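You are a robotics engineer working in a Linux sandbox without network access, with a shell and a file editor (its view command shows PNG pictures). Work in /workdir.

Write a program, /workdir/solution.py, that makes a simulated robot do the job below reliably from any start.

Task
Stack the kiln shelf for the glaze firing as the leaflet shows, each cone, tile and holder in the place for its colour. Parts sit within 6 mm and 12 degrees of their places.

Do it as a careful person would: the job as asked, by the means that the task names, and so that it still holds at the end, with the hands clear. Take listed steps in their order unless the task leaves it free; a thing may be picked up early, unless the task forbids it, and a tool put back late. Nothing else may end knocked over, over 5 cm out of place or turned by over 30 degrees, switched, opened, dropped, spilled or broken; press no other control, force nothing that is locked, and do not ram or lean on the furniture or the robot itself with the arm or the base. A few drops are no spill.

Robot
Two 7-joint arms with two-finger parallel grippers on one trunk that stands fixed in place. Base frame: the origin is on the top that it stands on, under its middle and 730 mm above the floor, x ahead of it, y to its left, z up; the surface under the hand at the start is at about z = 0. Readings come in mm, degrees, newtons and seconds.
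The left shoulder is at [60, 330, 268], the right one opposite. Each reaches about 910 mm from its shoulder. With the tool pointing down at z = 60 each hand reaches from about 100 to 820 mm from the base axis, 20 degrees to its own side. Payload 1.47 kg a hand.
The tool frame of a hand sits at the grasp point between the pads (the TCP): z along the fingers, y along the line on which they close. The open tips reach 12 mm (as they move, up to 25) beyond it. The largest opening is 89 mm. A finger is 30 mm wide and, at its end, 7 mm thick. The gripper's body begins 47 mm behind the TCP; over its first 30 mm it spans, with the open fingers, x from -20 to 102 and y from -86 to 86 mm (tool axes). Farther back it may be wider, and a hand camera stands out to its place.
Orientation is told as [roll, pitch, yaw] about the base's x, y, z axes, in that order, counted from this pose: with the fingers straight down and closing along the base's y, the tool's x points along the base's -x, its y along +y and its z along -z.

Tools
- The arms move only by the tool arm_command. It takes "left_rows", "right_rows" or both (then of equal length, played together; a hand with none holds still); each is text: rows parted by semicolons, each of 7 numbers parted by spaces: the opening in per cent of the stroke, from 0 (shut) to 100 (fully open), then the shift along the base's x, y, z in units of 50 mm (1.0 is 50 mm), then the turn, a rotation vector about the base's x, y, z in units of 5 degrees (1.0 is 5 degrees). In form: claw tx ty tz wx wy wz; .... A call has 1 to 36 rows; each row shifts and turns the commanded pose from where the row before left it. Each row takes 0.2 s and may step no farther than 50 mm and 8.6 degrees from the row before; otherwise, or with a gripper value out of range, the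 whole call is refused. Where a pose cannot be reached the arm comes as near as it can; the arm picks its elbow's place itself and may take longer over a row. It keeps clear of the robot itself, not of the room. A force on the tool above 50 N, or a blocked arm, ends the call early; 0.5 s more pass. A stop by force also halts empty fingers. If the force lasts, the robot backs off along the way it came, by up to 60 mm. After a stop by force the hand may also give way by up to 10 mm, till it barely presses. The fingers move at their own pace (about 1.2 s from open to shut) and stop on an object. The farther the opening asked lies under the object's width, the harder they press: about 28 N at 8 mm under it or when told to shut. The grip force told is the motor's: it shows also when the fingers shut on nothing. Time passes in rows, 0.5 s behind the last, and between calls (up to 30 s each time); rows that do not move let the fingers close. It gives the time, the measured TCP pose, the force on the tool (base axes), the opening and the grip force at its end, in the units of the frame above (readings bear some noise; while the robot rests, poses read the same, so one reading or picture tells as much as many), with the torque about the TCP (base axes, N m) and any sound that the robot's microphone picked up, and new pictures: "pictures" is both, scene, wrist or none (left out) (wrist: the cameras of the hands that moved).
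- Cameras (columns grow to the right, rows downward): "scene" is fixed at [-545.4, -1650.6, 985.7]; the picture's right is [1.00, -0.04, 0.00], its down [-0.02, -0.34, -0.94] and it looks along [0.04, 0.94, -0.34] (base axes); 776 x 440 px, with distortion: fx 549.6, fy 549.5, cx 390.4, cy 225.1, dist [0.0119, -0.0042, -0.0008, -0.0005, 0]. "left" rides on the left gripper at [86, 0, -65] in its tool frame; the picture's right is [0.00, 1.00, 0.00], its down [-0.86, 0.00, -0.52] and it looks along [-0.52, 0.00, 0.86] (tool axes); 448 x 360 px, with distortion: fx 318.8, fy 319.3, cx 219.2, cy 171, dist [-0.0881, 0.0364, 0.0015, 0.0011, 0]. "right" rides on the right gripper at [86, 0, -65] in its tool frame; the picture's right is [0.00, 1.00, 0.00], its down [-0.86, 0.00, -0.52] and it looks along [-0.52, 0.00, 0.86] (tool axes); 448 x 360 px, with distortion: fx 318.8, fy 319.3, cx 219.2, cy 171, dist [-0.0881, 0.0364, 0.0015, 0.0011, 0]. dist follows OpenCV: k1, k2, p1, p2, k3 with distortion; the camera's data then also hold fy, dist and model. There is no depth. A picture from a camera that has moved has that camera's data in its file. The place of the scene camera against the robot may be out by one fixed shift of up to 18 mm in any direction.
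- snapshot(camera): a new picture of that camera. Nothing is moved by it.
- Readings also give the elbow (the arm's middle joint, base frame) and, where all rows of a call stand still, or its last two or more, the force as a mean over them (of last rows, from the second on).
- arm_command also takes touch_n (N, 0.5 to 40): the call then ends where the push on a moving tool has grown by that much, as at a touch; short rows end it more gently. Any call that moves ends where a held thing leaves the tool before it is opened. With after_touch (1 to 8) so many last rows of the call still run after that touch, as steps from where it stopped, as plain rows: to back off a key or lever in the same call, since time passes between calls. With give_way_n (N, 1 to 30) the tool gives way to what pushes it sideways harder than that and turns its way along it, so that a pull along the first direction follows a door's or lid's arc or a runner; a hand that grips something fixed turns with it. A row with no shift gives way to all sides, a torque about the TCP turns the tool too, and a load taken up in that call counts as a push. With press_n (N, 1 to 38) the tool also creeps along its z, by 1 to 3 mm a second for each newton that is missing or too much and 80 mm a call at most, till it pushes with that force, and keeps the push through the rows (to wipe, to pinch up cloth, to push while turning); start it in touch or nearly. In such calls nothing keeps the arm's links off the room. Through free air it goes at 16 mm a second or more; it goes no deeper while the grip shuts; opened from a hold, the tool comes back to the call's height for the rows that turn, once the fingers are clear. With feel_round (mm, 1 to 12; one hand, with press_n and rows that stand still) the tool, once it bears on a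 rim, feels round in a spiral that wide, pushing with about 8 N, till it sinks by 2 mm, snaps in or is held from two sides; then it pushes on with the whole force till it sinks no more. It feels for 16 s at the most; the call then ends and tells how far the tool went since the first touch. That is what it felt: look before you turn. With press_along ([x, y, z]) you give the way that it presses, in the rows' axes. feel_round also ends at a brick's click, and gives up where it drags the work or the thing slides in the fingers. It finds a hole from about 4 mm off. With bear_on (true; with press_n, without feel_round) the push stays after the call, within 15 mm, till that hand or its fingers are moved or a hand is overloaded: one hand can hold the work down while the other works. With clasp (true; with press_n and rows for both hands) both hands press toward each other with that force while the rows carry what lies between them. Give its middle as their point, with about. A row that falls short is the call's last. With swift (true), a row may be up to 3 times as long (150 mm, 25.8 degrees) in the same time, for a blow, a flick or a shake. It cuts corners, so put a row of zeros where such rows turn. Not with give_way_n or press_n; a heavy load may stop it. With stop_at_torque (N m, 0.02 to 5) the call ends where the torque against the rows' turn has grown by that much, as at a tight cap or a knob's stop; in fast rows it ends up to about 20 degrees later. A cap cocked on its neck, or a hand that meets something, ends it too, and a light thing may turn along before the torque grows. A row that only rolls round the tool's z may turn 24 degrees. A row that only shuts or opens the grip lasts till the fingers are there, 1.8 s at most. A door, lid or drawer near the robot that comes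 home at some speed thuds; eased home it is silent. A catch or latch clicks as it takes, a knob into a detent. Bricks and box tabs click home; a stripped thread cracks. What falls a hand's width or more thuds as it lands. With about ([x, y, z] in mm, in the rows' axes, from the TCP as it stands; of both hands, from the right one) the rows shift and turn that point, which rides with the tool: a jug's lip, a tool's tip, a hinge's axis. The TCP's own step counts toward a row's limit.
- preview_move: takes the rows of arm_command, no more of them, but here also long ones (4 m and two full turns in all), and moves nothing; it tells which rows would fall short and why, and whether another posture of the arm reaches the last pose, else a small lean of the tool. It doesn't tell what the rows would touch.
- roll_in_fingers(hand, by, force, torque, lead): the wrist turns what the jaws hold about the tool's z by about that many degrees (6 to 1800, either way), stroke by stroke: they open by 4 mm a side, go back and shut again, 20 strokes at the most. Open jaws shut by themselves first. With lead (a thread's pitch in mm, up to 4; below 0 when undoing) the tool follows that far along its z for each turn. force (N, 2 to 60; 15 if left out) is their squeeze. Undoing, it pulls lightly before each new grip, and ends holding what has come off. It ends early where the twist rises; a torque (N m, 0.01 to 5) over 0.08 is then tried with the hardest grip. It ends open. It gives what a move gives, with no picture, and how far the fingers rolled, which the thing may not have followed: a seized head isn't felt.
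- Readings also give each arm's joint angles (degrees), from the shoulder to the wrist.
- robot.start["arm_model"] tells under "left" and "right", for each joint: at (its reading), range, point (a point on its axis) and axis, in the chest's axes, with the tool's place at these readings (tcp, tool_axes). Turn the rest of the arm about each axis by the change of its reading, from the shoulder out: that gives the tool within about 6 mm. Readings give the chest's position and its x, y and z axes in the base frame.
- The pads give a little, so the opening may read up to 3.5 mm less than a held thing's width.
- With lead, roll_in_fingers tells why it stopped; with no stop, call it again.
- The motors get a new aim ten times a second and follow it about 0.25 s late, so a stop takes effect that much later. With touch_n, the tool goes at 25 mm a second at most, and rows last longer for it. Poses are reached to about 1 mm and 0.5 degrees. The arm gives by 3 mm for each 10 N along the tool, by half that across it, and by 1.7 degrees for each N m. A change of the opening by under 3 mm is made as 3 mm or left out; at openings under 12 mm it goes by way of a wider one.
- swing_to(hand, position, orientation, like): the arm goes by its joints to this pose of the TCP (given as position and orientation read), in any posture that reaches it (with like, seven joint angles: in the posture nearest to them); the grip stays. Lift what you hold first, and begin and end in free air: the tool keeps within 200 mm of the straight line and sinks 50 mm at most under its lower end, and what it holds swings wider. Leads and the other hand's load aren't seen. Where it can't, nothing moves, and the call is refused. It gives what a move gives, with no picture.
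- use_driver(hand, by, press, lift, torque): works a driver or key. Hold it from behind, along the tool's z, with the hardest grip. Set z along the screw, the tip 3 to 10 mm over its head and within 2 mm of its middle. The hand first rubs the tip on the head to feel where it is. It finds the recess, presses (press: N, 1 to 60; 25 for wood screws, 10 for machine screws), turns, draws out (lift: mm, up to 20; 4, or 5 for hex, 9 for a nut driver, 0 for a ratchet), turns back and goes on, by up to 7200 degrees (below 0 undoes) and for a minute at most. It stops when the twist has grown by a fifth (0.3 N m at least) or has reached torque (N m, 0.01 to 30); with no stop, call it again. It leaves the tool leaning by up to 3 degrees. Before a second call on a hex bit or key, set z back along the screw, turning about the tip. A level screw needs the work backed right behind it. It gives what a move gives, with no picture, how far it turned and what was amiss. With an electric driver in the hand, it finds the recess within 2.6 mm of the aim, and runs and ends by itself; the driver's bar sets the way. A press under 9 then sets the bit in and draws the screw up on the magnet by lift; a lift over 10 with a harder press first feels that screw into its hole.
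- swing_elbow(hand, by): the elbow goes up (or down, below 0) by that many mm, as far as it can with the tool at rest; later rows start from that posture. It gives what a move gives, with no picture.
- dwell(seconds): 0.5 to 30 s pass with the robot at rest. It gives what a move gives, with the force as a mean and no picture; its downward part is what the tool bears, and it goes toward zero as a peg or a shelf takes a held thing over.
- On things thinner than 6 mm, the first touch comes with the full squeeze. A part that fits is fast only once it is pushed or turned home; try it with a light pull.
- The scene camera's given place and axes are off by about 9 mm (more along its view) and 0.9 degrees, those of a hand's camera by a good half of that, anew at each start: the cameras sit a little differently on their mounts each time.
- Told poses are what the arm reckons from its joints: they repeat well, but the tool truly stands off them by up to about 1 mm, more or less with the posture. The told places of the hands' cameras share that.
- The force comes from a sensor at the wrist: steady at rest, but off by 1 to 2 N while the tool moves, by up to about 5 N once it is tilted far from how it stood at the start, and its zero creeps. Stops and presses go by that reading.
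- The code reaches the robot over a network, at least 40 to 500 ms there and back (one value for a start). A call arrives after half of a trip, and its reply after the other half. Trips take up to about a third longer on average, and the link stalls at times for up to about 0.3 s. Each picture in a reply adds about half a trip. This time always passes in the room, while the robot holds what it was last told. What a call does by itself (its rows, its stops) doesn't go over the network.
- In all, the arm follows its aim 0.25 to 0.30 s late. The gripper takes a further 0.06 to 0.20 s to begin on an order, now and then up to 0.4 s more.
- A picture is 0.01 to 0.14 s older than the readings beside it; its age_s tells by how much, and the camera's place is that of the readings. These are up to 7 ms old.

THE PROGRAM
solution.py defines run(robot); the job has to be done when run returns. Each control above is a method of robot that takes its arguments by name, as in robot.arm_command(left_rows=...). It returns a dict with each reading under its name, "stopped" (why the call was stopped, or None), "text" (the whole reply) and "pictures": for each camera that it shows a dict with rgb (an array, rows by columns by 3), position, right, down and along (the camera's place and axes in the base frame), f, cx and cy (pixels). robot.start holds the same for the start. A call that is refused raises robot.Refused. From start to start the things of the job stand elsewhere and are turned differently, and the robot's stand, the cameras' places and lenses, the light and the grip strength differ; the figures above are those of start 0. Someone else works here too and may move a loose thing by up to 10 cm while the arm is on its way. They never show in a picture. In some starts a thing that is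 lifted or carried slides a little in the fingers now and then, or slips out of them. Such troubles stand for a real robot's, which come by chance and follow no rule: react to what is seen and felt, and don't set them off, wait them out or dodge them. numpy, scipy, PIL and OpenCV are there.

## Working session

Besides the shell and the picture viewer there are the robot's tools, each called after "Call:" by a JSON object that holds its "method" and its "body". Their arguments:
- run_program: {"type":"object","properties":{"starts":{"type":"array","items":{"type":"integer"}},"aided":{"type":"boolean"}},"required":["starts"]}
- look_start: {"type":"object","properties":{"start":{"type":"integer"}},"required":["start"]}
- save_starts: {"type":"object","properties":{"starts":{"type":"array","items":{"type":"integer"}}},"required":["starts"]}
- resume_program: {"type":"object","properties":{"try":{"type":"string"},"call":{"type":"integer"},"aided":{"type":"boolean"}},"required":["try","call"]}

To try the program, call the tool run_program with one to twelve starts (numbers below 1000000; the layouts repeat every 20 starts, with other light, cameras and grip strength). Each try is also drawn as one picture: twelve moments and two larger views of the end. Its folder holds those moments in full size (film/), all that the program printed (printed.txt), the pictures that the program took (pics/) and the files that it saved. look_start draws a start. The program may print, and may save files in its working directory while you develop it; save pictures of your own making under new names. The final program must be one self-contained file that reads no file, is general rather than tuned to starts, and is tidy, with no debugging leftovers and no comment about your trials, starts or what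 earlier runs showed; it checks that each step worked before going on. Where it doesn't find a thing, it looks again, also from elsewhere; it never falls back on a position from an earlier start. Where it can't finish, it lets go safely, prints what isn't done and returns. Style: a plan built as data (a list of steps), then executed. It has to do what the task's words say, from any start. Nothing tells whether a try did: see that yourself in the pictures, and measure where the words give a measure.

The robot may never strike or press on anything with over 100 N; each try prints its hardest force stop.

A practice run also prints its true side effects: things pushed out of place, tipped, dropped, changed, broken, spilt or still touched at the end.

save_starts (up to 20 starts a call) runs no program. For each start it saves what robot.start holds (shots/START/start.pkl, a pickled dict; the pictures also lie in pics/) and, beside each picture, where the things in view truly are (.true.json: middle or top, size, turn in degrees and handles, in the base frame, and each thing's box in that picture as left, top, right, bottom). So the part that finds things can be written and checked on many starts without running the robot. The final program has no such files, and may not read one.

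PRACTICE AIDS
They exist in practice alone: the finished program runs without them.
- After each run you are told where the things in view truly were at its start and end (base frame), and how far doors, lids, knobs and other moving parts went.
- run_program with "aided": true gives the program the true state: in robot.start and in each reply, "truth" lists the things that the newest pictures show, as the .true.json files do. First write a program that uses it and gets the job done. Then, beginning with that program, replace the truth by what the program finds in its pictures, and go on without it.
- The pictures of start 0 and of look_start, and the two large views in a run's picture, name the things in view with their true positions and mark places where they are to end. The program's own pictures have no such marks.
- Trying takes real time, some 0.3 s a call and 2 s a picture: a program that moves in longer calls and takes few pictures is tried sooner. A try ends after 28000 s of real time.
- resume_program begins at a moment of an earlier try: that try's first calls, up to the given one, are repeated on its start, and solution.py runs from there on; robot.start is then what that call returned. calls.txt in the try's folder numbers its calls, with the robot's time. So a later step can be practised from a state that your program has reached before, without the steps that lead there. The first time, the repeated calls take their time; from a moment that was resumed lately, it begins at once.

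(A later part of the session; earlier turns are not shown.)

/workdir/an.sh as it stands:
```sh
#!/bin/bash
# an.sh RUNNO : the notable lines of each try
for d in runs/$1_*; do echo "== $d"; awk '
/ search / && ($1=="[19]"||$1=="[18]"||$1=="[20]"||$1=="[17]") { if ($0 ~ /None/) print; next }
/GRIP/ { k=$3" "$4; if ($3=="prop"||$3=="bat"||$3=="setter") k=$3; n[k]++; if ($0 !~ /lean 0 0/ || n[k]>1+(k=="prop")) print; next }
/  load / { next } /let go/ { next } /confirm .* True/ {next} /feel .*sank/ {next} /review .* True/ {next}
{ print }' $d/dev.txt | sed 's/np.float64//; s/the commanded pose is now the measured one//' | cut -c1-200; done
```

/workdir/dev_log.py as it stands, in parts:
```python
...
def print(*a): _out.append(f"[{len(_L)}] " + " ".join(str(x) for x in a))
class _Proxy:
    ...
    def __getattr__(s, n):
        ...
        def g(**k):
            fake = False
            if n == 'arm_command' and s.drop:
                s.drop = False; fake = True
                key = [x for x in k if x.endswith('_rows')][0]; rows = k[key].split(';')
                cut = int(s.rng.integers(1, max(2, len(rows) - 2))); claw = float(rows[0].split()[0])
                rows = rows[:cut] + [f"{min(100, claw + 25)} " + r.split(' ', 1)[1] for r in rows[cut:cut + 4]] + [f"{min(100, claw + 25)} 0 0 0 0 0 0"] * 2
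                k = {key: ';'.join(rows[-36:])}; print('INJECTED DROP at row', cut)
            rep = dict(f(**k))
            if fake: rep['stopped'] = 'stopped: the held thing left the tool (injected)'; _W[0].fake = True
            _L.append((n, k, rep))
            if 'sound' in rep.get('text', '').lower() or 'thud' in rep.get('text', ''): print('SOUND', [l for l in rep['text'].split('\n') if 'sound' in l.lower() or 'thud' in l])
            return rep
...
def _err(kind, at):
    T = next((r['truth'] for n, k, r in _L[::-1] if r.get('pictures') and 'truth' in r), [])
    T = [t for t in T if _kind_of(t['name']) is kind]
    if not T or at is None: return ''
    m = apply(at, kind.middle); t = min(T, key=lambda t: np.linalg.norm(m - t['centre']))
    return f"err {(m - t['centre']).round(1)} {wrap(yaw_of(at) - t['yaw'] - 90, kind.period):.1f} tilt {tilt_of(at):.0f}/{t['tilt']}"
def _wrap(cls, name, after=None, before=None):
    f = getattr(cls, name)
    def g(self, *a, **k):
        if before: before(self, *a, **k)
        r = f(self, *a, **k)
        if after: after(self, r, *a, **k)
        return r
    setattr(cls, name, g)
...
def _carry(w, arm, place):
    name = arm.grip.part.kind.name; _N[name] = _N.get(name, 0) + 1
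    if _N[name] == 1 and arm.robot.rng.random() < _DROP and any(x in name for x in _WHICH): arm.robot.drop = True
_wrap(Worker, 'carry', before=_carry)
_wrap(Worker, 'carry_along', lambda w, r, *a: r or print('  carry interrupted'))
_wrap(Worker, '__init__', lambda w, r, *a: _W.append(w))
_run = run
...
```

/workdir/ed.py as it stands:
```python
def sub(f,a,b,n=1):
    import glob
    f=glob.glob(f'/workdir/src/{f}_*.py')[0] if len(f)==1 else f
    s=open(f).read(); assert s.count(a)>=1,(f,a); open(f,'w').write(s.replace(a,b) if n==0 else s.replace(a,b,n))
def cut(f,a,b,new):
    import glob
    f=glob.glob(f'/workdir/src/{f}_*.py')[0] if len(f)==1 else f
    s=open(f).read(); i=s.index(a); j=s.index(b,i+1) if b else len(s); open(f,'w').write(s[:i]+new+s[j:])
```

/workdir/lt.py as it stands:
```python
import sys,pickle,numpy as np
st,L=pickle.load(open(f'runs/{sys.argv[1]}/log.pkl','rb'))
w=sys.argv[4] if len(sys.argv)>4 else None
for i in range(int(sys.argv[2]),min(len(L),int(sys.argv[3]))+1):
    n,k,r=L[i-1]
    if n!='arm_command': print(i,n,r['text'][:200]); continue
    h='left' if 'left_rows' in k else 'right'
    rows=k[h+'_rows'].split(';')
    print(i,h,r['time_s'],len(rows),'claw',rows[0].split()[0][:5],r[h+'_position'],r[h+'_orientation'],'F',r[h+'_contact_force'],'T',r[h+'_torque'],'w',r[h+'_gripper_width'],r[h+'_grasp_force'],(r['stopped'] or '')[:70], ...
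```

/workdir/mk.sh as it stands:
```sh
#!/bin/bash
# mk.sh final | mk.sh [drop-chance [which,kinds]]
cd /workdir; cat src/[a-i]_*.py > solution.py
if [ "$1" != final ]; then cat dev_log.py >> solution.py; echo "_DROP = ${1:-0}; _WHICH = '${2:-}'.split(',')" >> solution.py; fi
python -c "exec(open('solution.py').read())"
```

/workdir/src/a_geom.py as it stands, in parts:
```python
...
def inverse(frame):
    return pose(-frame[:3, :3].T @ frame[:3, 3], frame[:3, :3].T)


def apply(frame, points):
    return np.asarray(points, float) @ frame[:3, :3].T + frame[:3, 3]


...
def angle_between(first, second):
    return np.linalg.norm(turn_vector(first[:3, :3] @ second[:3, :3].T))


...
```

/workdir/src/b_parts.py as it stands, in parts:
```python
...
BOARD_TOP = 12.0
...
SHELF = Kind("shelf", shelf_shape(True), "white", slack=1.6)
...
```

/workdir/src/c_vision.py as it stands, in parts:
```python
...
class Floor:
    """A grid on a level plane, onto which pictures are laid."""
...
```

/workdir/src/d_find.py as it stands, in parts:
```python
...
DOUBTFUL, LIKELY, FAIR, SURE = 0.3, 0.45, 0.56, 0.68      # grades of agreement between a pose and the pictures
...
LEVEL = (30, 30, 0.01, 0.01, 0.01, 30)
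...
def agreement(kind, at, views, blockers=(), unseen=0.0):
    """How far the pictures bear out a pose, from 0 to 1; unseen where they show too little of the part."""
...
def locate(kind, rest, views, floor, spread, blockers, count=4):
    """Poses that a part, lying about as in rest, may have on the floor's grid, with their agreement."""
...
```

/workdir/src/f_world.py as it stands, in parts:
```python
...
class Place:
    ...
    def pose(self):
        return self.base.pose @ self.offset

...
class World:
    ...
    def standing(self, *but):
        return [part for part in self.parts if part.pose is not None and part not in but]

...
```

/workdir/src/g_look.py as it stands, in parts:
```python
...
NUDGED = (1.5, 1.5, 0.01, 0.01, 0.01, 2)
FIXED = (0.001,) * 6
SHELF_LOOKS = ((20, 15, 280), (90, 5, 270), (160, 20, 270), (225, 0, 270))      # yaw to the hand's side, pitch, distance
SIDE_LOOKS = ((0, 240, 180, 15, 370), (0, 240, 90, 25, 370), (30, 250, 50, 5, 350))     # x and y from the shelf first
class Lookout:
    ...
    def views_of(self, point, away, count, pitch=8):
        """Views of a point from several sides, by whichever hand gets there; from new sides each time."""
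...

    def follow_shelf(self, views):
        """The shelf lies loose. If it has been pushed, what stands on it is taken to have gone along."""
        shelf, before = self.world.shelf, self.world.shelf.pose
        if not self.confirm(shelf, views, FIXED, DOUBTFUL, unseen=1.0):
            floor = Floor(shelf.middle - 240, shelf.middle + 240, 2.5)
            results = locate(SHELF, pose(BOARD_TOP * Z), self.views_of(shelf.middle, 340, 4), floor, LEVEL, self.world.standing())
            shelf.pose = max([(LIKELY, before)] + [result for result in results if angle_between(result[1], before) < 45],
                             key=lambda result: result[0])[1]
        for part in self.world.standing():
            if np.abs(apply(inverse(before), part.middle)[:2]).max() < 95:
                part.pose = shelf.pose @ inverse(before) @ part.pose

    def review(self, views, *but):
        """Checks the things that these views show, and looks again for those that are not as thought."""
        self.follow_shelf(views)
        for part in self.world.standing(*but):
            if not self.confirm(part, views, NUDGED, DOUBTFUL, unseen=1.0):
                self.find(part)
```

Call:
{"method": "run_program", "body": {"starts": [5], "aided": true}}

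```text
start 5: the program ran to its end; ended at 905 s after 307 calls; force stops 0; side effects: none; picture: runs/021_start5/film.png
truly, at the start (base frame, mm): kiln prop middle [306.0, 283.0, 40.0], turned 75.0 degrees; kiln prop middle [331.0, 124.0, 40.0], turned -76.0 degrees; narrow kiln bat middle [413.0, 190.0, 27.0], turned -90.0 degrees; test setter middle [203.0, 193.0, 21.0], turned -90.0 degrees; pink witness cone middle [188.0, -230.0, 45.0], turned -90.0 degrees; yellow witness cone middle [188.0, -290.0, 45.0], turned -90.0 degrees; white witness cone middle [188.0, -170.0, 45.0], turned -90.0 degrees; pale blue glaze tile middle [268.0, -265.0, 42.0], turned -90.0 degrees; unfired blue phone holder middle [378.0, -186.0, 32.0], turned -90.0 degrees; pale green glaze tile middle [268.0, -195.0, 42.0], turned -90.0 degrees; unfired green phone holder middle [414.0, -299.0, 32.0], turned -105.0 degrees; glaze load leaflet middle [578.0, 245.0, 133.0], turned -90.0 degrees; marked kiln shelf middle [303.0, -25.0, 18.0], turned -90.0 degrees; kiln load ware board middle [303.0, -25.0, 11.0], turned -90.0 degrees
truly, at the end (base frame, mm): kiln prop middle [363.0, 55.0, 52.0], turned 90.0 degrees; kiln prop middle [363.0, -105.0, 52.0], turned -90.0 degrees; narrow kiln bat middle [363.0, -25.0, 84.0], turned 90.0 degrees; test setter middle [250.0, -26.0, 33.0], turned -91.0 degrees; pink witness cone middle [251.0, 42.0, 66.0], turned -91.0 degrees; yellow witness cone middle [251.0, 11.0, 66.0], turned -91.0 degrees; white witness cone middle [250.0, -20.0, 66.0], turned -91.0 degrees; pale blue glaze tile middle [249.0, -56.0, 61.0], turned 89.0 degrees; unfired blue phone holder middle [363.0, -23.0, 44.0], turned -90.0 degrees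; pale green glaze tile middle [249.0, -90.0, 61.0], turned -91.0 degrees; unfired green phone holder middle [364.0, -23.0, 109.0], turned -90.0 degrees; stout former middle [378.0, -699.0, 21.0], turned -90.0 degrees; glaze load leaflet middle [578.0, 245.0, 133.0], turned -90.0 degrees; former rest middle [378.0, -720.0, 6.0], turned -90.0 degrees
[307] The shelf is stacked.
[307] cpu 34 calls 307 troubles 3
```

```bash
cd /workdir && ./an.sh 021; grep "shelf" runs/021_start5/dev.txt; grep -B6 -A8 "Trouble" runs/021_start5/dev.txt | cut -c1-150
```

```text
== runs/021_start5
[31] Trouble: the prop has left the fingers
[43] search prop ((0.8), [332.0, 101.0, 39.0], 12, 0) err [-0.2 -0.4 -0.5] 0.4 tilt 0/0
[64] GRIP prop left w 56 yaw 75 90 lean 0 0 to [362.  55.  24.] open 76.0 76.0 cost 0.4 cpu 13
[125] Trouble: the green holder is not between the fingers
[135] search green holder ((0.83), [394.0, -215.0, 32.0], -23, 0) err [-1.4 -0.1  0.1] -0.5 tilt 0/0
[138] GRIP green holder right w 60 yaw -113 -90 lean 0 0 to [362. -25.  89.] open 80.0 80.0 cost 0.4 cpu 18
[156] GRIP setter right w 45 yaw -90 -90 lean 15 15 to [247. -25.  24.] open 65.0 65.0 cost 4.5 cpu 19
[182] GRIP yellow cone right w 15 yaw -180 -180 lean -15 -15 to [ 368. -299.   12.] open 29.0 35.0 cost 10.4 cpu 24
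[200] GRIP yellow cone right w 15 yaw -91 -90 lean 0 0 to [253.   5.  33.] open 35.0 35.0 cost 1.8 cpu 25
[221] GRIP yellow cone right w 15 yaw -91 -91 lean 0 0 to [250.  10.  33.] open 35.0 35.0 cost 1.8 cpu 26
[222] Trouble: the yellow cone has been shifted
[224] GRIP pink cone left w 15 yaw 88 89 lean 30 30 to [250.  41.  33.] open 35.0 35.0 cost 9.3 cpu 27
[307] The shelf is stacked.
[307] cpu 34 calls 307 troubles 3
[43]   load shelf True 0.84 err [-0.8 -0.1 -0. ] 0.0 tilt 0/0
[61]   load shelf True 0.86 err [-0.8 -0.1 -0. ] 0.0 tilt 0/0
[80]   load shelf True 0.86 err [-0.8 -0.1 -0. ] 0.0 tilt 0/0
[98]   load shelf True 0.82 err [-0.8 -0.1 -0. ] 0.0 tilt 0/0
[118]   load shelf True 0.82 err [-0.8 -0.1 -0. ] 0.0 tilt 0/0
[135]   load shelf True 0.66 err [-0.8 -0.1 -0. ] 0.0 tilt 0/0
[154]   load shelf True 0.88 err [-0.8 -0.1 -0. ] 0.0 tilt 0/0
[172]   load shelf True 0.75 err [-0.8 -0.1 -0. ] 0.0 tilt 0/0
[198]   load shelf True 0.59 err [ 4.5 -6.8 -0. ] -0.2 tilt 0/0
[218]   load shelf True 0.83 err [-0.2 -0.3 -0. ] 0.1 tilt 0/0
[240]   load shelf True 0.89 err [-0.2 -0.3 -0. ] 0.1 tilt 0/0
[258]   load shelf True 0.93 err [-0.2 -0.3 -0. ] 0.1 tilt 0/0
[279]   load shelf True 0.73 err [-0.2 -0.3 -0. ] 0.1 tilt 0/0
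[296]   load shelf True 0.91 err [-0.2 -0.3 -0. ] 0.1 tilt 0/0
[305]   load shelf True 0.75 err [-0.2 -0.3 -0. ] 0.1 tilt 0/0
[307] The shelf is stacked.
[19] search pink cone (np.float64(0.81), [187.0, -230.0, 45.0], 0, 0) 
[19] search yellow cone (np.float64(0.75), [187.0, -290.0, 45.0], 1, 0) 
[19] search white cone (np.float64(0.77), [187.0, -170.0, 45.0], -1, 0) 
[22] GRIP prop right w 56 yaw -76 -90 lean 0 0 to [ 362. -105.   24.] open 76.0 76.0 cost 1.3 cpu 10
[23]   confirm prop True 0.71 err [-0.5 -0.3 -0.5] -0.1 tilt 0/0
[28]   load 0.79 w 56.1 [-0.3 -0.6 -0.9] -0.1 err [-0.5 -0.9 -0.3] -0.1 tilt 0/0
[31] Trouble: the prop has left the fingers
[43] search prop (np.float64(0.8), [332.0, 101.0, 39.0], 12, 0) err [-0.2 -0.4 -0.5] 0.4 tilt 0/0
[43]   load shelf True 0.84 err [-0.8 -0.1 -0. ] 0.0 tilt 0/0
[45] GRIP prop left w 56 yaw 102 90 lean 0 0 to [ 362. -105.   24.] open 76.0 76.0 cost 1.4 cpu 12
[46]   confirm prop True 0.66 err [-0.3 -0.6 -0.5] 0.6 tilt 0/0
[51]   load 0.89 w 56.1 [-0.4  1.  -0.5] 0.1 err [-1.3 -0.3  0.2] -0.5 tilt 0/0
[53]   load 0.9 w 56.1 [-0.5  0.4 -0.5] 0.2 err [-0.5 -0.   0.4] 0.2 tilt 0/0
[54]   load 0.83 w 56.1 [-0.6  0.9 -0.6] 0.2 err [-1.1  0.2 -0.1] 0.2 tilt 0/0
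[55]   load 0.8 w 56.1 [-0.2  0.9 -0.5] 0.1 err [-0.9 -0.1  0.1] -0.2 tilt 0/0
--
[114]   load 0.91 w 58.0 [-0.8  0.6  1.4] -0.6 err [-0.9  0.5 -0.1] 0.1 tilt 0/0
[114]   let go [0. 0. 0.]
[118]   confirm bat True 0.81 err [-0.8 -1.3 -0.1] 0.2 tilt 0/0
[118]   load shelf True 0.82 err [-0.8 -0.1 -0. ] 0.0 tilt 0/0
[121] GRIP green holder right w 60 yaw -105 -90 lean 0 0 to [362. -25.  89.] open 80.0 80.0 cost 0.4 cpu 16
[122]   confirm green holder True 0.75 err [-0.9 -1.1  0.1] 0.2 tilt 0/0
[125] Trouble: the green holder is not between the fingers
[135] search green holder (np.float64(0.83), [394.0, -215.0, 32.0], -23, 0) err [-1.4 -0.1  0.1] -0.5 tilt 0/0
[135]   load shelf True 0.66 err [-0.8 -0.1 -0. ] 0.0 tilt 0/0
[138] GRIP green holder right w 60 yaw -113 -90 lean 0 0 to [362. -25.  89.] open 80.0 80.0 cost 0.4 cpu 18
[139]   confirm green holder True 0.71 err [-1.3 -1.   0.1] -0.5 tilt 0/0
[144]   load 0.74 w 59.2 [-0.8 -0.4 -0.7] -0.0 err [-1.2 -1.7 -0.1] -0.3 tilt 0/1
[146]   load 0.76 w 59.2 [-0.2 -0.4 -0.6] 0.7 err [-0.4 -1.2 -0.5] 0.1 tilt 1/0
[147]   load 0.7 w 59.2 [-0.8 -0.6 -0.8] 0.2 err [-0.5 -2.5 -0.6] 0.1 tilt 0/0
[148]   load 0.72 w 59.2 [-0.7 -0.5 -0.7] 0.3 err [-0.3 -2.  -0.3] -0.6 tilt 0/0
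--
[214]   feel ['the right tool went since the first touch: [-2.9, 2.5, -9.0]'] stopped in row 1 (right hand): it sank and bears again, or is held from 
[214]   let go [-1.5  4.4 -0.1]
[218]   confirm yellow cone True 0.74 err [-0.5 -0.9  0.1] -0.3 tilt 0/0
[218]   load shelf True 0.83 err [-0.2 -0.3 -0. ] 0.1 tilt 0/0
[221] GRIP yellow cone right w 15 yaw -91 -91 lean 0 0 to [250.  10.  33.] open 35.0 35.0 cost 1.8 cpu 26
[222]   confirm yellow cone True 0.83 err [-0.7 -0.7  0.1] -1.3 tilt 0/0
[222] Trouble: the yellow cone has been shifted
[224] GRIP pink cone left w 15 yaw 88 89 lean 30 30 to [250.  41.  33.] open 35.0 35.0 cost 9.3 cpu 27
[225]   confirm pink cone True 0.75 err [-0.1  0.1 -0. ] 0.5 tilt 0/0
[230]   load 0.87 w 14.9 [-1.   0.7  0.1] 0.3 err [-0.5  0.7 -0.5] 0.5 tilt 0/0
[232]   load 0.84 w 14.9 [-1.2  0.8 -0. ] 0.3 err [-1.1  1.1 -0.4] 0.0 tilt 0/0
[233]   load 0.83 w 14.9 [-0.8  0.4  0.2] 0.3 err [-0.1  0.8 -0.5] -0.4 tilt 0/0
[234]   load 0.84 w 14.9 [-0.9  0.6  0.1] 0.4 err [-0.5 -0.1 -0.4] 0.1 tilt 0/0
[234]   load 0.84 w 14.9 [-0.9  0.6  0.1] 0.4 err [-0.5 -0.1 -0.4] 0.1 tilt 0/0
[235]   load 0.8 w 14.9 [-1.   0.7  0.1] 0.4 err [-0.5  0.8  0.4] 0.2 tilt 0/0
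```

```bash
cd /workdir && python lt.py 021_start5 27 34 prop | cut -c1-300; python lt.py 021_start5 122 126 'green phone' | cut -c1-300
```

```text
27 right 105.2 1 claw 53.99 [330.3, 123.6, 55.3] [-0.3, 0.1, -76.1] F [0.2, -0.1, 0.2] T [0.06, 0.0, 0.02] w 56.1 27.8  []
28 right 107.4 6 claw 53.99 [330.1, 123.5, 75.5] [-0.3, 0.1, -76.1] F [-0.4, 0.0, -1.0] T [0.01, -0.04, 0.0] w 56.1 27.3  [([306.0, 283.0, 40.0], 75.0, 0), ([330.0, 124.0, 60.0], -76.0, 0)]
29 preview_move every row is in reach
30 right 110.7 9 claw 53.99 [331.7, 100.7, 90.9] [0.2, 0.2, -77.6] F [-0.2, -3.0, 7.4] T [-0.15, -0.02, 0.01] w 48.4 0.9 stopped in row 5 (right hand): the force on the tool changed by as muc [([306.0, 283.0, 40.0], 75.0, 0), ([332.0, 102.0, 40.0], -78.0, 2)]
31 right 112.5 3 claw 53.99 [330.8, 102.0, 94.7] [-0.1, 0.1, -77.7] F [-0.1, 0.1, -0.1] T [-0.01, -0.01, 0.01] w 48.0 0.0  [([306.0, 283.0, 40.0], 75.0, 0), ([332.0, 101.0, 40.0], -78.0, 0)]
32 right 114.0 1 claw 53.99 [330.7, 102.0, 94.6] [-0.1, 0.1, -77.7] F [0.0, 0.0, -0.1] T [0.0, 0.0, 0.01] w 48.0 0.0  []
33 right 115.7 1 claw 85.48 [330.7, 102.0, 94.6] [-0.1, 0.1, -77.7] F [-0.1, 0.0, 0.1] T [0.01, 0.0, 0.01] w 76.0 0.1  []
34 right 116.9 1 claw 85.48 [330.6, 101.8, 97.0] [-0.1, 0.1, -77.7] F [-0.5, 0.1, 0.4] T [-0.01, -0.07, 0.01] w 76.0 0.1  []
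122 right 366.6 11 claw 100.0 [418.5, -279.9, 133.2] [0.3, 0.3, -104.4] F [-0.2, 0.5, 0.0] T [-0.05, -0.02, 0.01] w 88.7 0.0  [([414.0, -299.0, 32.0], -105.0, 0)]
123 right 368.2 1 claw 89.98 [418.4, -280.0, 133.4] [0.3, 0.3, -104.5] F [-0.3, 0.4, -0.1] T [-0.04, -0.04, 0.01] w 79.7 0.0  []
124 right 369.6 2 claw 89.98 [414.5, -295.8, 87.3] [0.2, 0.3, -104.5] F [-0.5, 0.4, -0.4] T [-0.05, -0.05, 0.01] w 79.7 0.1  []
125 right 373.0 12 claw 89.98 [414.8, -295.1, 35.9] [0.3, 0.3, -104.5] F [-0.3, 0.3, 0.3] T [-0.03, -0.03, 0.01] w 79.7 0.0  [([395.0, -215.0, 32.0], -112.0, 0)]
126 right 375.4 6 claw 89.98 [414.4, -295.1, 98.1] [0.4, 0.3, -104.5] F [-0.2, 0.1, 0.2] T [-0.01, -0.03, 0.0] w 79.7 0.0  []
```

```bash
cd /workdir && python - <<'E'
from ed import *
cut('g','    def follow_shelf(','    def review(','''    def follow_shelf(self, views):
        """The shelf lies loose. If it has been pushed, what stands on it is taken to have gone along."""
        shelf, before, parts = self.world.shelf, self.world.shelf.pose, self.world.standing()
        if agreement(SHELF, before, views, parts, 1.0) < FAIR:
            views = self.views_of(shelf.middle, 340, 4)
            results = locate(SHELF, pose(BOARD_TOP * Z), views, Floor(shelf.middle - 240, shelf.middle + 240, 2.5), LEVEL, parts)
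            results.append((max(LIKELY, agreement(SHELF, before, views, parts)) + 0.1, before))
            _, shelf.pose = max(results, key=lambda result: result[0] - angle_between(result[1], before) / 200)
            for part in parts:
                if np.abs(apply(inverse(before), part.middle)[:2]).max() < 95:
                    part.pose = shelf.pose @ inverse(before) @ part.pose

''')
sub('g','FIXED = (0.001,) * 6\n','')
cut('dev_log.py',"            if n == 'arm_command' and s.drop:","            rep = dict(","""            if n == 'arm_command' and s.drop and k.get('touch_n') == 3:
                s.drop -= 1
                if not s.drop:
                    fake = True
                    key = [x for x in k if x.endswith('_rows')][0]; rows = k[key].split(';')
                    cut = int(s.rng.integers(0, max(1, len(rows) - 2))); claw = float(rows[0].split()[0])
                    rows = rows[:cut] + [f"{min(100, claw + 16)} " + r.split(' ', 1)[1] for r in rows[cut:cut + 2]] + [f"{min(100, claw + 16)} 0 0 0 0 0 0"] * 3
                    k = {key: ';'.join(rows[-36:]), 'touch_n': 3}; print('INJECTED DROP at row', cut)
""")
sub('dev_log.py','arm.robot.drop = True','arm.robot.drop = int(arm.robot.rng.integers(1, 3))')
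sub('dev_log.py',"_wrap(Worker, '__init__'","_wrap(Lookout, 'follow_shelf', lambda w, r, views: print('  load shelf', round(agreement(SHELF, w.world.shelf.pose, views, w.world.standing(), 1.0), 2), _err(SHELF, w.world.shelf.pose)))\n_wrap(Worker, '__init__'")
E
./mk.sh 1 prop,holder,bat,setter,cone,tile
```

```text
(no output)
```

Call:
{"method": "run_program", "body": {"starts": [2,4], "aided": true}}

```text
start 2: the program ran to its end; ended at 2980 s after 1145 calls; force stops 0; side effects: none; picture: runs/022_start2/film.png
truly, at the start (base frame, mm): kiln prop middle [378.0, 195.0, 40.0], turned -139.0 degrees; kiln prop middle [386.0, 80.0, 40.0], turned -174.0 degrees; narrow kiln bat middle [463.0, 140.0, 27.0], turned -90.0 degrees; test setter middle [197.0, 132.0, 21.0], turned -76.0 degrees; pink witness cone middle [238.0, -280.0, 45.0], turned -90.0 degrees; yellow witness cone middle [238.0, -340.0, 45.0], turned -90.0 degrees; white witness cone middle [238.0, -220.0, 45.0], turned -90.0 degrees; pale blue glaze tile middle [318.0, -315.0, 42.0], turned -90.0 degrees; unfired blue phone holder middle [492.0, -259.0, 32.0], turned -103.0 degrees; pale green glaze tile middle [318.0, -245.0, 42.0], turned -90.0 degrees; unfired green phone holder middle [526.0, -112.0, 29.0], turned 100.0 degrees; marked kiln shelf middle [353.0, -75.0, 18.0], turned -90.0 degrees; kiln load ware board middle [353.0, -75.0, 11.0], turned -90.0 degrees; glaze load leaflet middle [628.0, 195.0, 133.0], turned -90.0 degrees
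truly, at the end (base frame, mm): kiln prop middle [413.0, 4.0, 52.0], turned -90.0 degrees; kiln prop middle [414.0, -156.0, 52.0], turned 90.0 degrees; narrow kiln bat middle [414.0, -76.0, 84.0], turned -90.0 degrees; test setter middle [297.0, -75.0, 33.0], turned -90.0 degrees; pink witness cone middle [278.0, -238.0, 20.0], turned -86.0 degrees; yellow witness cone middle [297.0, -39.0, 66.0], turned -90.0 degrees; white witness cone middle [238.0, -220.0, 45.0], turned -90.0 degrees; pale blue glaze tile middle [318.0, -315.0, 42.0], turned -90.0 degrees; unfired blue phone holder middle [413.0, -73.0, 38.0], turned -90.0 degrees; pale green glaze tile middle [318.0, -245.0, 42.0], turned -90.0 degrees; unfired green phone holder middle [413.0, -76.0, 109.0], turned -89.0 degrees; stout former middle [428.0, -749.0, 21.0], turned -90.0 degrees
[1145] Not done: stand the green tile in its slot
[1145] cpu 192 calls 1145 troubles 8

start 4: the program ran to its end; ended at 1984 s after 754 calls; force stops 0; side effects: none; picture: runs/022_start4/film.png
truly, at the start (base frame, mm): kiln prop middle [347.0, 397.0, 40.0], turned 163.0 degrees; kiln prop middle [361.0, 272.0, 40.0], turned -144.0 degrees; narrow kiln bat middle [463.0, 340.0, 27.0], turned -90.0 degrees; test setter middle [207.0, 234.0, 21.0], turned -88.0 degrees; pink witness cone middle [238.0, -80.0, 45.0], turned -90.0 degrees; yellow witness cone middle [238.0, -140.0, 45.0], turned -90.0 degrees; white witness cone middle [238.0, -20.0, 45.0], turned -90.0 degrees; pale blue glaze tile middle [318.0, -115.0, 42.0], turned -90.0 degrees; unfired blue phone holder middle [428.0, -36.0, 32.0], turned -90.0 degrees; pale green glaze tile middle [318.0, -45.0, 42.0], turned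 -90.0 degrees; unfired green phone holder middle [395.0, -147.0, 32.0], turned 111.0 degrees; glaze load leaflet middle [628.0, 395.0, 133.0], turned -90.0 degrees; marked kiln shelf middle [353.0, 125.0, 18.0], turned -90.0 degrees; kiln load ware board middle [353.0, 125.0, 11.0], turned -90.0 degrees
truly, at the end (base frame, mm): kiln prop middle [416.0, 183.0, 51.0], turned -89.0 degrees; kiln prop middle [413.0, 44.0, 52.0], turned -90.0 degrees; narrow kiln bat middle [455.0, 313.0, 28.0], turned -83.0 degrees; test setter middle [207.0, 234.0, 21.0], turned -88.0 degrees; pink witness cone middle [238.0, -80.0, 45.0], turned -90.0 degrees; yellow witness cone middle [238.0, -140.0, 45.0], turned -90.0 degrees; white witness cone middle [238.0, -20.0, 45.0], turned -90.0 degrees; pale blue glaze tile middle [318.0, -115.0, 42.0], turned -90.0 degrees; unfired blue phone holder middle [414.0, 126.0, 44.0], turned -89.0 degrees; pale green glaze tile middle [318.0, -45.0, 42.0], turned -90.0 degrees; unfired green phone holder middle [395.0, -147.0, 32.0], turned 111.0 degrees; stout former middle [428.0, -549.0, 21.0], turned -90.0 degrees; former rest middle [428.0, -570.0, 6.0], turned -90.0 degrees; black tray middle [238.0, -625.0, 15.0], turned -90.0 degrees; glaze load leaflet middle [628.0, 395.0, 133.0], turned -90.0 degrees
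[754] Not done: stand the green tile in its slot
[754] cpu 278 calls 754 troubles 17
```

```bash
cd /workdir; ./an.sh 022 | cut -c1-135 > l1.txt; wc l1.txt; grep -v "Not done" l1.txt | awk '/==/{n=0} n++<62'
```

```text
  178  2699 12993 l1.txt
== runs/022_start2
[28] INJECTED DROP at row 2
[29] Trouble: the right arm stopped: the held thing left the tool (injected)
[41] search prop ((0.86), [383.0, 69.0, 39.0], -79, 0) err [-0.7  0.5 -0.5] -0.1 tilt 0/0
[62] GRIP prop left w 56 yaw 41 90 lean 0 0 to [412.   5.  24.] open 76.0 76.0 cost 0.4 cpu 13
[71]   SLID 0.87 w 56.0 [-2.6  0.7  7.3] 0.3 err [-1.   1.3 -1.1] -0.4 tilt 0/0
[71]   carry interrupted
[90] INJECTED DROP at row 9
[91] Trouble: the right arm stopped: the held thing left the tool (injected)
[102] search blue holder ((0.68), [434.0, -253.0, 32.0], -166, 0) err [-0.2  1.5  6.2] 0.3 tilt 0/162
[105] GRIP blue holder right w 60 yaw 104 -90 lean 0 0 to [412. -75.  24.] open 80.0 80.0 cost 0.4 cpu 18
[133] INJECTED DROP at row 0
[134] Trouble: the left arm stopped: the held thing left the tool (injected)
[147] search bat ((0.79), [424.0, 165.0, 24.0], 146, 5) err [-1.3  0.5 -1.2] 0.1 tilt 5/5
[149] GRIP bat left w 58 yaw 56 90 lean -5 0 to [412. -75.  79.] open 78.0 78.0 cost 2.7 cpu 21
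[169] GRIP green holder right w 60 yaw 101 -90 lean -18 0 to [412. -75.  89.] open 80.0 80.0 cost 4.3 cpu 22
[176] INJECTED DROP at row 7
[177] Trouble: the right arm stopped: the held thing left the tool (injected)
[189] search green holder ((0.85), [535.0, -131.0, 27.0], -171, 13) err [-0.3 -0.  -0.7] 0.3 tilt 13/14
[192] GRIP green holder right w 60 yaw -81 90 lean 13 0 to [412. -75.  89.] open 80.0 80.0 cost 3.8 cpu 24
[200]   SLID 0.66 w 59.1 [ 1.2 -0.3  1.7] -1.4 err [-0.8  0.9 -1.6] 0.3 tilt 11/11
[200]   carry interrupted
[203] Trouble: the green holder has swung round in the fingers
[219] search green holder ((0.8), [464.0, -257.0, 32.0], 91, 0) err [0.1 0.8 0.1] 0.1 tilt 0/0
[221] GRIP green holder right w 60 yaw -179 90 lean 0 0 to [412. -75.  89.] open 80.0 80.0 cost 0.6 cpu 29
[248] INJECTED DROP at row 3
[249] Trouble: the left arm stopped: the held thing left the tool (injected)
[261] search setter ((0.91), [174.0, -5.0, 16.0], 6, 14) err [-1.  -0.2 -1. ] -0.2 tilt 14/15
[264] GRIP setter right w 45 yaw -84 -90 lean -14 0 to [297. -75.  24.] open 65.0 65.0 cost 2.1 cpu 32
[288] INJECTED DROP at row 0
[289] Trouble: the right arm stopped: the held thing left the tool (injected)
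[302] search yellow cone ((0.79), [237.0, -339.0, 45.0], 7, 0) err [-0.8  0.6  0. ] -0.1 tilt 0/0
[304] GRIP yellow cone right w 15 yaw -83 -90 lean 30 30 to [297. -38.  33.] open 35.0 35.0 cost 9.3 cpu 36
[332] INJECTED DROP at row 2
[333] Trouble: the right arm stopped: the held thing left the tool (injected)
[345] search pink cone ((0.74), [278.0, -238.0, 19.0], 96, 90) err [ 0.5  0.2 -0.5] 92.3 tilt 90/90
[347] GRIP yellow cone left w 15 yaw 90 90 lean 0 0 to [302. 103.  12.] open 35.0 35.0 cost 1.8 cpu 48
[364] GRIP yellow cone left w 15 yaw 90 90 lean 0 0 to [297. -38.  33.] open 35.0 35.0 cost 1.8 cpu 50
[384] GRIP yellow cone left w 15 yaw 89 90 lean 0 0 to [302. 103.  12.] open 35.0 35.0 cost 1.8 cpu 55
[401] GRIP yellow cone left w 15 yaw 90 90 lean 0 0 to [296. -37.  33.] open 35.0 35.0 cost 1.8 cpu 56
[414]   feel ['the left tool went since the first touch: [-0.3, 0.2, -0.1]'] None
[420] GRIP yellow cone left w 15 yaw 91 90 lean 0 0 to [302. 103.  12.] open 35.0 35.0 cost 1.8 cpu 62
[438] GRIP yellow cone left w 15 yaw 92 91 lean 0 0 to [297. -37.  33.] open 35.0 35.0 cost 1.8 cpu 64
[456] GRIP yellow cone left w 15 yaw 91 90 lean 0 0 to [302. 103.  12.] open 35.0 35.0 cost 1.8 cpu 70
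[474] GRIP yellow cone left w 15 yaw 91 91 lean 0 0 to [297. -37.  33.] open 35.0 35.0 cost 1.8 cpu 71
[493] GRIP yellow cone left w 15 yaw 90 90 lean 0 0 to [302. 103.  12.] open 35.0 35.0 cost 1.8 cpu 76
[510] GRIP yellow cone left w 15 yaw 90 91 lean 0 0 to [297. -37.  33.] open 35.0 35.0 cost 1.8 cpu 77
[529] GRIP yellow cone left w 15 yaw 90 90 lean 0 0 to [302. 103.  12.] open 35.0 35.0 cost 1.8 cpu 83
[546] GRIP yellow cone left w 15 yaw 90 91 lean 0 0 to [295. -38.  33.] open 35.0 35.0 cost 1.8 cpu 84
[565] GRIP yellow cone left w 15 yaw 91 90 lean 0 0 to [302. 103.  12.] open 35.0 35.0 cost 1.8 cpu 89
[582] GRIP yellow cone left w 15 yaw 90 91 lean 0 0 to [295. -38.  33.] open 35.0 35.0 cost 1.8 cpu 91
[599] GRIP yellow cone left w 15 yaw 90 90 lean 0 0 to [302. 103.  12.] open 35.0 35.0 cost 1.8 cpu 97
[617] GRIP yellow cone left w 15 yaw 91 91 lean 0 0 to [295. -38.  33.] open 35.0 35.0 cost 1.8 cpu 98
[629]   feel ['the left tool went since the first touch: [0.1, 0.1, 0.0]'] None
[635] GRIP yellow cone left w 15 yaw 93 90 lean 0 0 to [302. 103.  12.] open 35.0 35.0 cost 1.8 cpu 103
[653] GRIP yellow cone left w 15 yaw 90 91 lean 0 0 to [295. -39.  33.] open 35.0 35.0 cost 1.8 cpu 104
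[670] GRIP yellow cone left w 15 yaw 90 90 lean 0 0 to [302. 103.  12.] open 35.0 35.0 cost 1.8 cpu 109
[688] GRIP yellow cone left w 15 yaw 91 91 lean 0 0 to [295. -39.  33.] open 35.0 35.0 cost 1.8 cpu 111
[705] GRIP yellow cone left w 15 yaw 91 90 lean 0 0 to [302. 103.  12.] open 35.0 35.0 cost 1.8 cpu 116
[723] GRIP yellow cone left w 15 yaw 91 91 lean 0 0 to [295. -39.  33.] open 35.0 35.0 cost 1.8 cpu 117
[741] GRIP yellow cone left w 15 yaw 90 90 lean 0 0 to [302. 103.  12.] open 35.0 35.0 cost 1.8 cpu 122
[759] GRIP yellow cone left w 15 yaw 90 91 lean 0 0 to [294. -39.  33.] open 35.0 35.0 cost 1.8 cpu 123
== runs/022_start4
[28] INJECTED DROP at row 0
[29] Trouble: the left arm stopped: the held thing left the tool (injected)
[41] search prop ((0.78), [366.0, 265.0, 39.0], 124, 0) err [ 0.9 -0.6 -0.5] 0.2 tilt 0/0
[62] GRIP prop left w 56 yaw 162 -90 lean 0 0 to [414. 204.  24.] open 76.0 76.0 cost 0.4 cpu 19
[88] INJECTED DROP at row 1
[89] Trouble: the left arm stopped: the held thing left the tool (injected)
[100] search blue holder ((0.76), [390.0, 150.0, 38.0], 14, 162) err [ 0.6 -0.9 -0.1] 180.0 tilt 162/162
[107] GRIP blue holder right w 73 yaw -152 -90 lean 76 -15 to [472. -26.  42.] open 88.9 88.9 cost 26.9 cpu 34
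[118]   SLID 0.75 w 73.3 [-1.1  0.4 -2.9] 0.4 err [0.3 0.1 2.5] 4.6 tilt 104/103
[118]   carry interrupted
[128] GRIP blue holder right w 73 yaw -90 0 lean 75 -15 to [414. 124.  24.] open 88.9 81.0 cost 20.3 cpu 37
[165] INJECTED DROP at row 6
[166] Trouble: the left arm stopped: the held thing left the tool (injected)
[177] search bat None 
[198] search bat ((0.5), [484.0, -101.0, 6.0], 180, 0) err [  30.  -413.5  -21.5] -6.3 tilt 0/1
[200] GRIP prop left w 56 yaw -99 -90 lean 0 0 to [414. 204.  24.] open 76.0 76.0 cost 0.4 cpu 49
[213]   confirm prop False 0.18 err [ 3.8 14.9 15.5] -0.0 tilt 0/90
[222] search prop None 
[244] search prop None 
[244] Trouble: the prop is not to be seen
[253] search prop None 
[274] search prop None 
[274] Trouble: the prop is not to be seen
[283] search prop None 
[304] search prop None 
[304] Trouble: the prop is not to be seen
[313] search prop None 
[335] search prop None 
[335] Trouble: the prop is not to be seen
[344] search prop None 
[365] search prop ((0.78), [411.0, 188.0, 36.0], -4, 90) err [ 1.  -0.7 -0. ] -3.7 tilt 90/90
[367] GRIP prop left w 56 yaw -94 90 lean 0 90 to [414. 204.  24.] open 76.0 76.0 cost 10.0 cpu 135
[371] Trouble: the prop is not between the fingers
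[381] search prop ((0.85), [411.0, 188.0, 36.0], -3, 90) err [ 1.  -0.6 -0. ] 71.5 tilt 90/90
[381]   review bat False 0.21 err [  29.9 -413.9  -21.5] -6.4 tilt 0/1
[391] search bat ((0.6), [484.0, -100.0, 7.0], 0, 1) err [  29.9 -413.4  -21.3] -6.0 tilt 1/1
[394] GRIP prop left w 56 yaw 87 90 lean 75 -15 to [414. 204.  24.] open 76.0 76.0 cost 11.6 cpu 140
[398] Trouble: the prop is not between the fingers
[408] search prop ((0.82), [411.0, 188.0, 36.0], 176, 90) err [ 1.  -0.7 -0. ] 71.5 tilt 90/90
[408]   review bat False 0.16 err [  29.9 -413.4  -21.3] -6.0 tilt 1/1
[417] search bat ((0.58), [484.0, -101.0, 7.0], 0, 1) err [  29.8 -413.5  -21.3] -6.1 tilt 1/1
[420] GRIP prop left w 56 yaw -94 90 lean -30 60 to [414. 204.  24.] open 76.0 76.0 cost 12.3 cpu 145
[443] GRIP blue holder left w 60 yaw -90 -90 lean 0 0 to [320. 278.  12.] open 80.0 80.0 cost 0.4 cpu 148
[461] GRIP blue holder left w 60 yaw -90 -90 lean 0 0 to [414. 124.  24.] open 80.0 80.0 cost 0.4 cpu 149
[477]   review bat False 0.22 err [  29.8 -413.5  -21.3] -6.1 tilt 1/1
[486] search bat ((0.61), [484.0, -101.0, 6.0], 0, 1) err [  30.  -413.8  -22. ] -6.0 tilt 1/1
[489] GRIP prop left w 56 yaw 89 90 lean 0 0 to [384. 266.  12.] open 76.0 76.0 cost 0.4 cpu 158
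[505] GRIP prop left w 56 yaw -90 -90 lean 0 0 to [414. 204.  24.] open 76.0 76.0 cost 0.4 cpu 159
[518]   confirm prop False 0.17 err [-2.1 21.2  0.5] -1.0 tilt 0/132
[527] search prop None 
[548] search prop None 
[548] Trouble: the prop is not to be seen
[557] search prop ((0.82), [418.0, 182.0, 51.0], 0, 133) err [ 1.6 -0.7 -0.2] -1.5 tilt 133/132
[557]   review bat False 0.17 err [  29.  -413.8  -22. ] -7.0 tilt 1/1
[567] search bat ((0.6), [484.0, -101.0, 6.0], 0, 2) err [  28.8 -413.5  -21.6] -7.1 tilt 2/1
[570] GRIP prop left w 56 yaw -89 90 lean -43 90 to [414. 204.  24.] open 76.0 76.0 cost 16.0 cpu 184
[574] Trouble: the prop is not between the fingers
[584] search prop None 
[605] search prop None 
[605] Trouble: the prop is not to be seen
[614] search prop None 
```

```bash
cd /workdir && ls && wc -l src/*.py && cat mk.sh an.sh ed.py && ls runs | tail -20
```

```text
an.sh
cal0.py
cal247.npy
cals.pkl
chk_loc.py
col.pkl
dev0.py
dev_log.py
dev_survey.py
ed.py
l1.txt
l2.txt
leafchk.py
lib0.py
loc.txt
lt.py
lv.py
mk.sh
mont.py
off.py
old
pics
rect0.py
rect1.py
rl.py
runs
shots
solution.py
src
start0
t_cal.py
t_cal2.py
t_col.py
t_hand.py
t_like.py
t_loc.py
t_plan.py
t_show.py
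tab.py
tab.txt
tab2.py
tr.py
vw.py
  206 src/a_geom.py
  224 src/b_parts.py
  123 src/c_vision.py
  255 src/d_find.py
  160 src/e_arm.py
  296 src/f_world.py
  138 src/g_look.py
  282 src/h_work.py
   95 src/i_plan.py
 1779 total
#!/bin/bash
# mk.sh final | mk.sh [drop-chance [which,kinds]]
cd /workdir; cat src/[a-i]_*.py > solution.py
if [ "$1" != final ]; then cat dev_log.py >> solution.py; echo "_DROP = ${1:-0}; _WHICH = '${2:-}'.split(',')" >> solution.py; fi
python -c "exec(open('solution.py').read())"
#!/bin/bash
# an.sh RUNNO : the notable lines of each try
for d in runs/$1_*; do echo "== $d"; awk '
/ search / && ($1=="[19]"||$1=="[18]"||$1=="[20]"||$1=="[17]") { if ($0 ~ /None/) print; next }
/GRIP/ { k=$3" "$4; if ($3=="prop"||$3=="bat"||$3=="setter") k=$3; n[k]++; if ($0 !~ /lean 0 0/ || n[k]>1+(k=="prop")) print; next }
/  load / { next } /let go/ { next } /confirm .* True/ {next} /feel .*sank/ {next} /review .* True/ {next}
{ print }' $d/dev.txt | sed 's/np.float64//; s/the commanded pose is now the measured one//' | cut -c1-200; done
def sub(f,a,b,n=1):
    import glob
    f=glob.glob(f'/workdir/src/{f}_*.py')[0] if len(f)==1 else f
    s=open(f).read(); assert s.count(a)>=1,(f,a); open(f,'w').write(s.replace(a,b) if n==0 else s.replace(a,b,n))
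def cut(f,a,b,new):
    import glob
    f=glob.glob(f'/workdir/src/{f}_*.py')[0] if len(f)==1 else f
    s=open(f).read(); i=s.index(a); j=s.index(b,i+1) if b else len(s); open(f,'w').write(s[:i]+new+s[j:])
013_start3
013_start5
013_start6
013_start7
013_start8
014_start3
015_start1
015_start3
016_start1
017_start1
017_start3
018_start1
019_start15
019_start5
019_start6
019_start8
020_start5
021_start5
022_start2
022_start4
```

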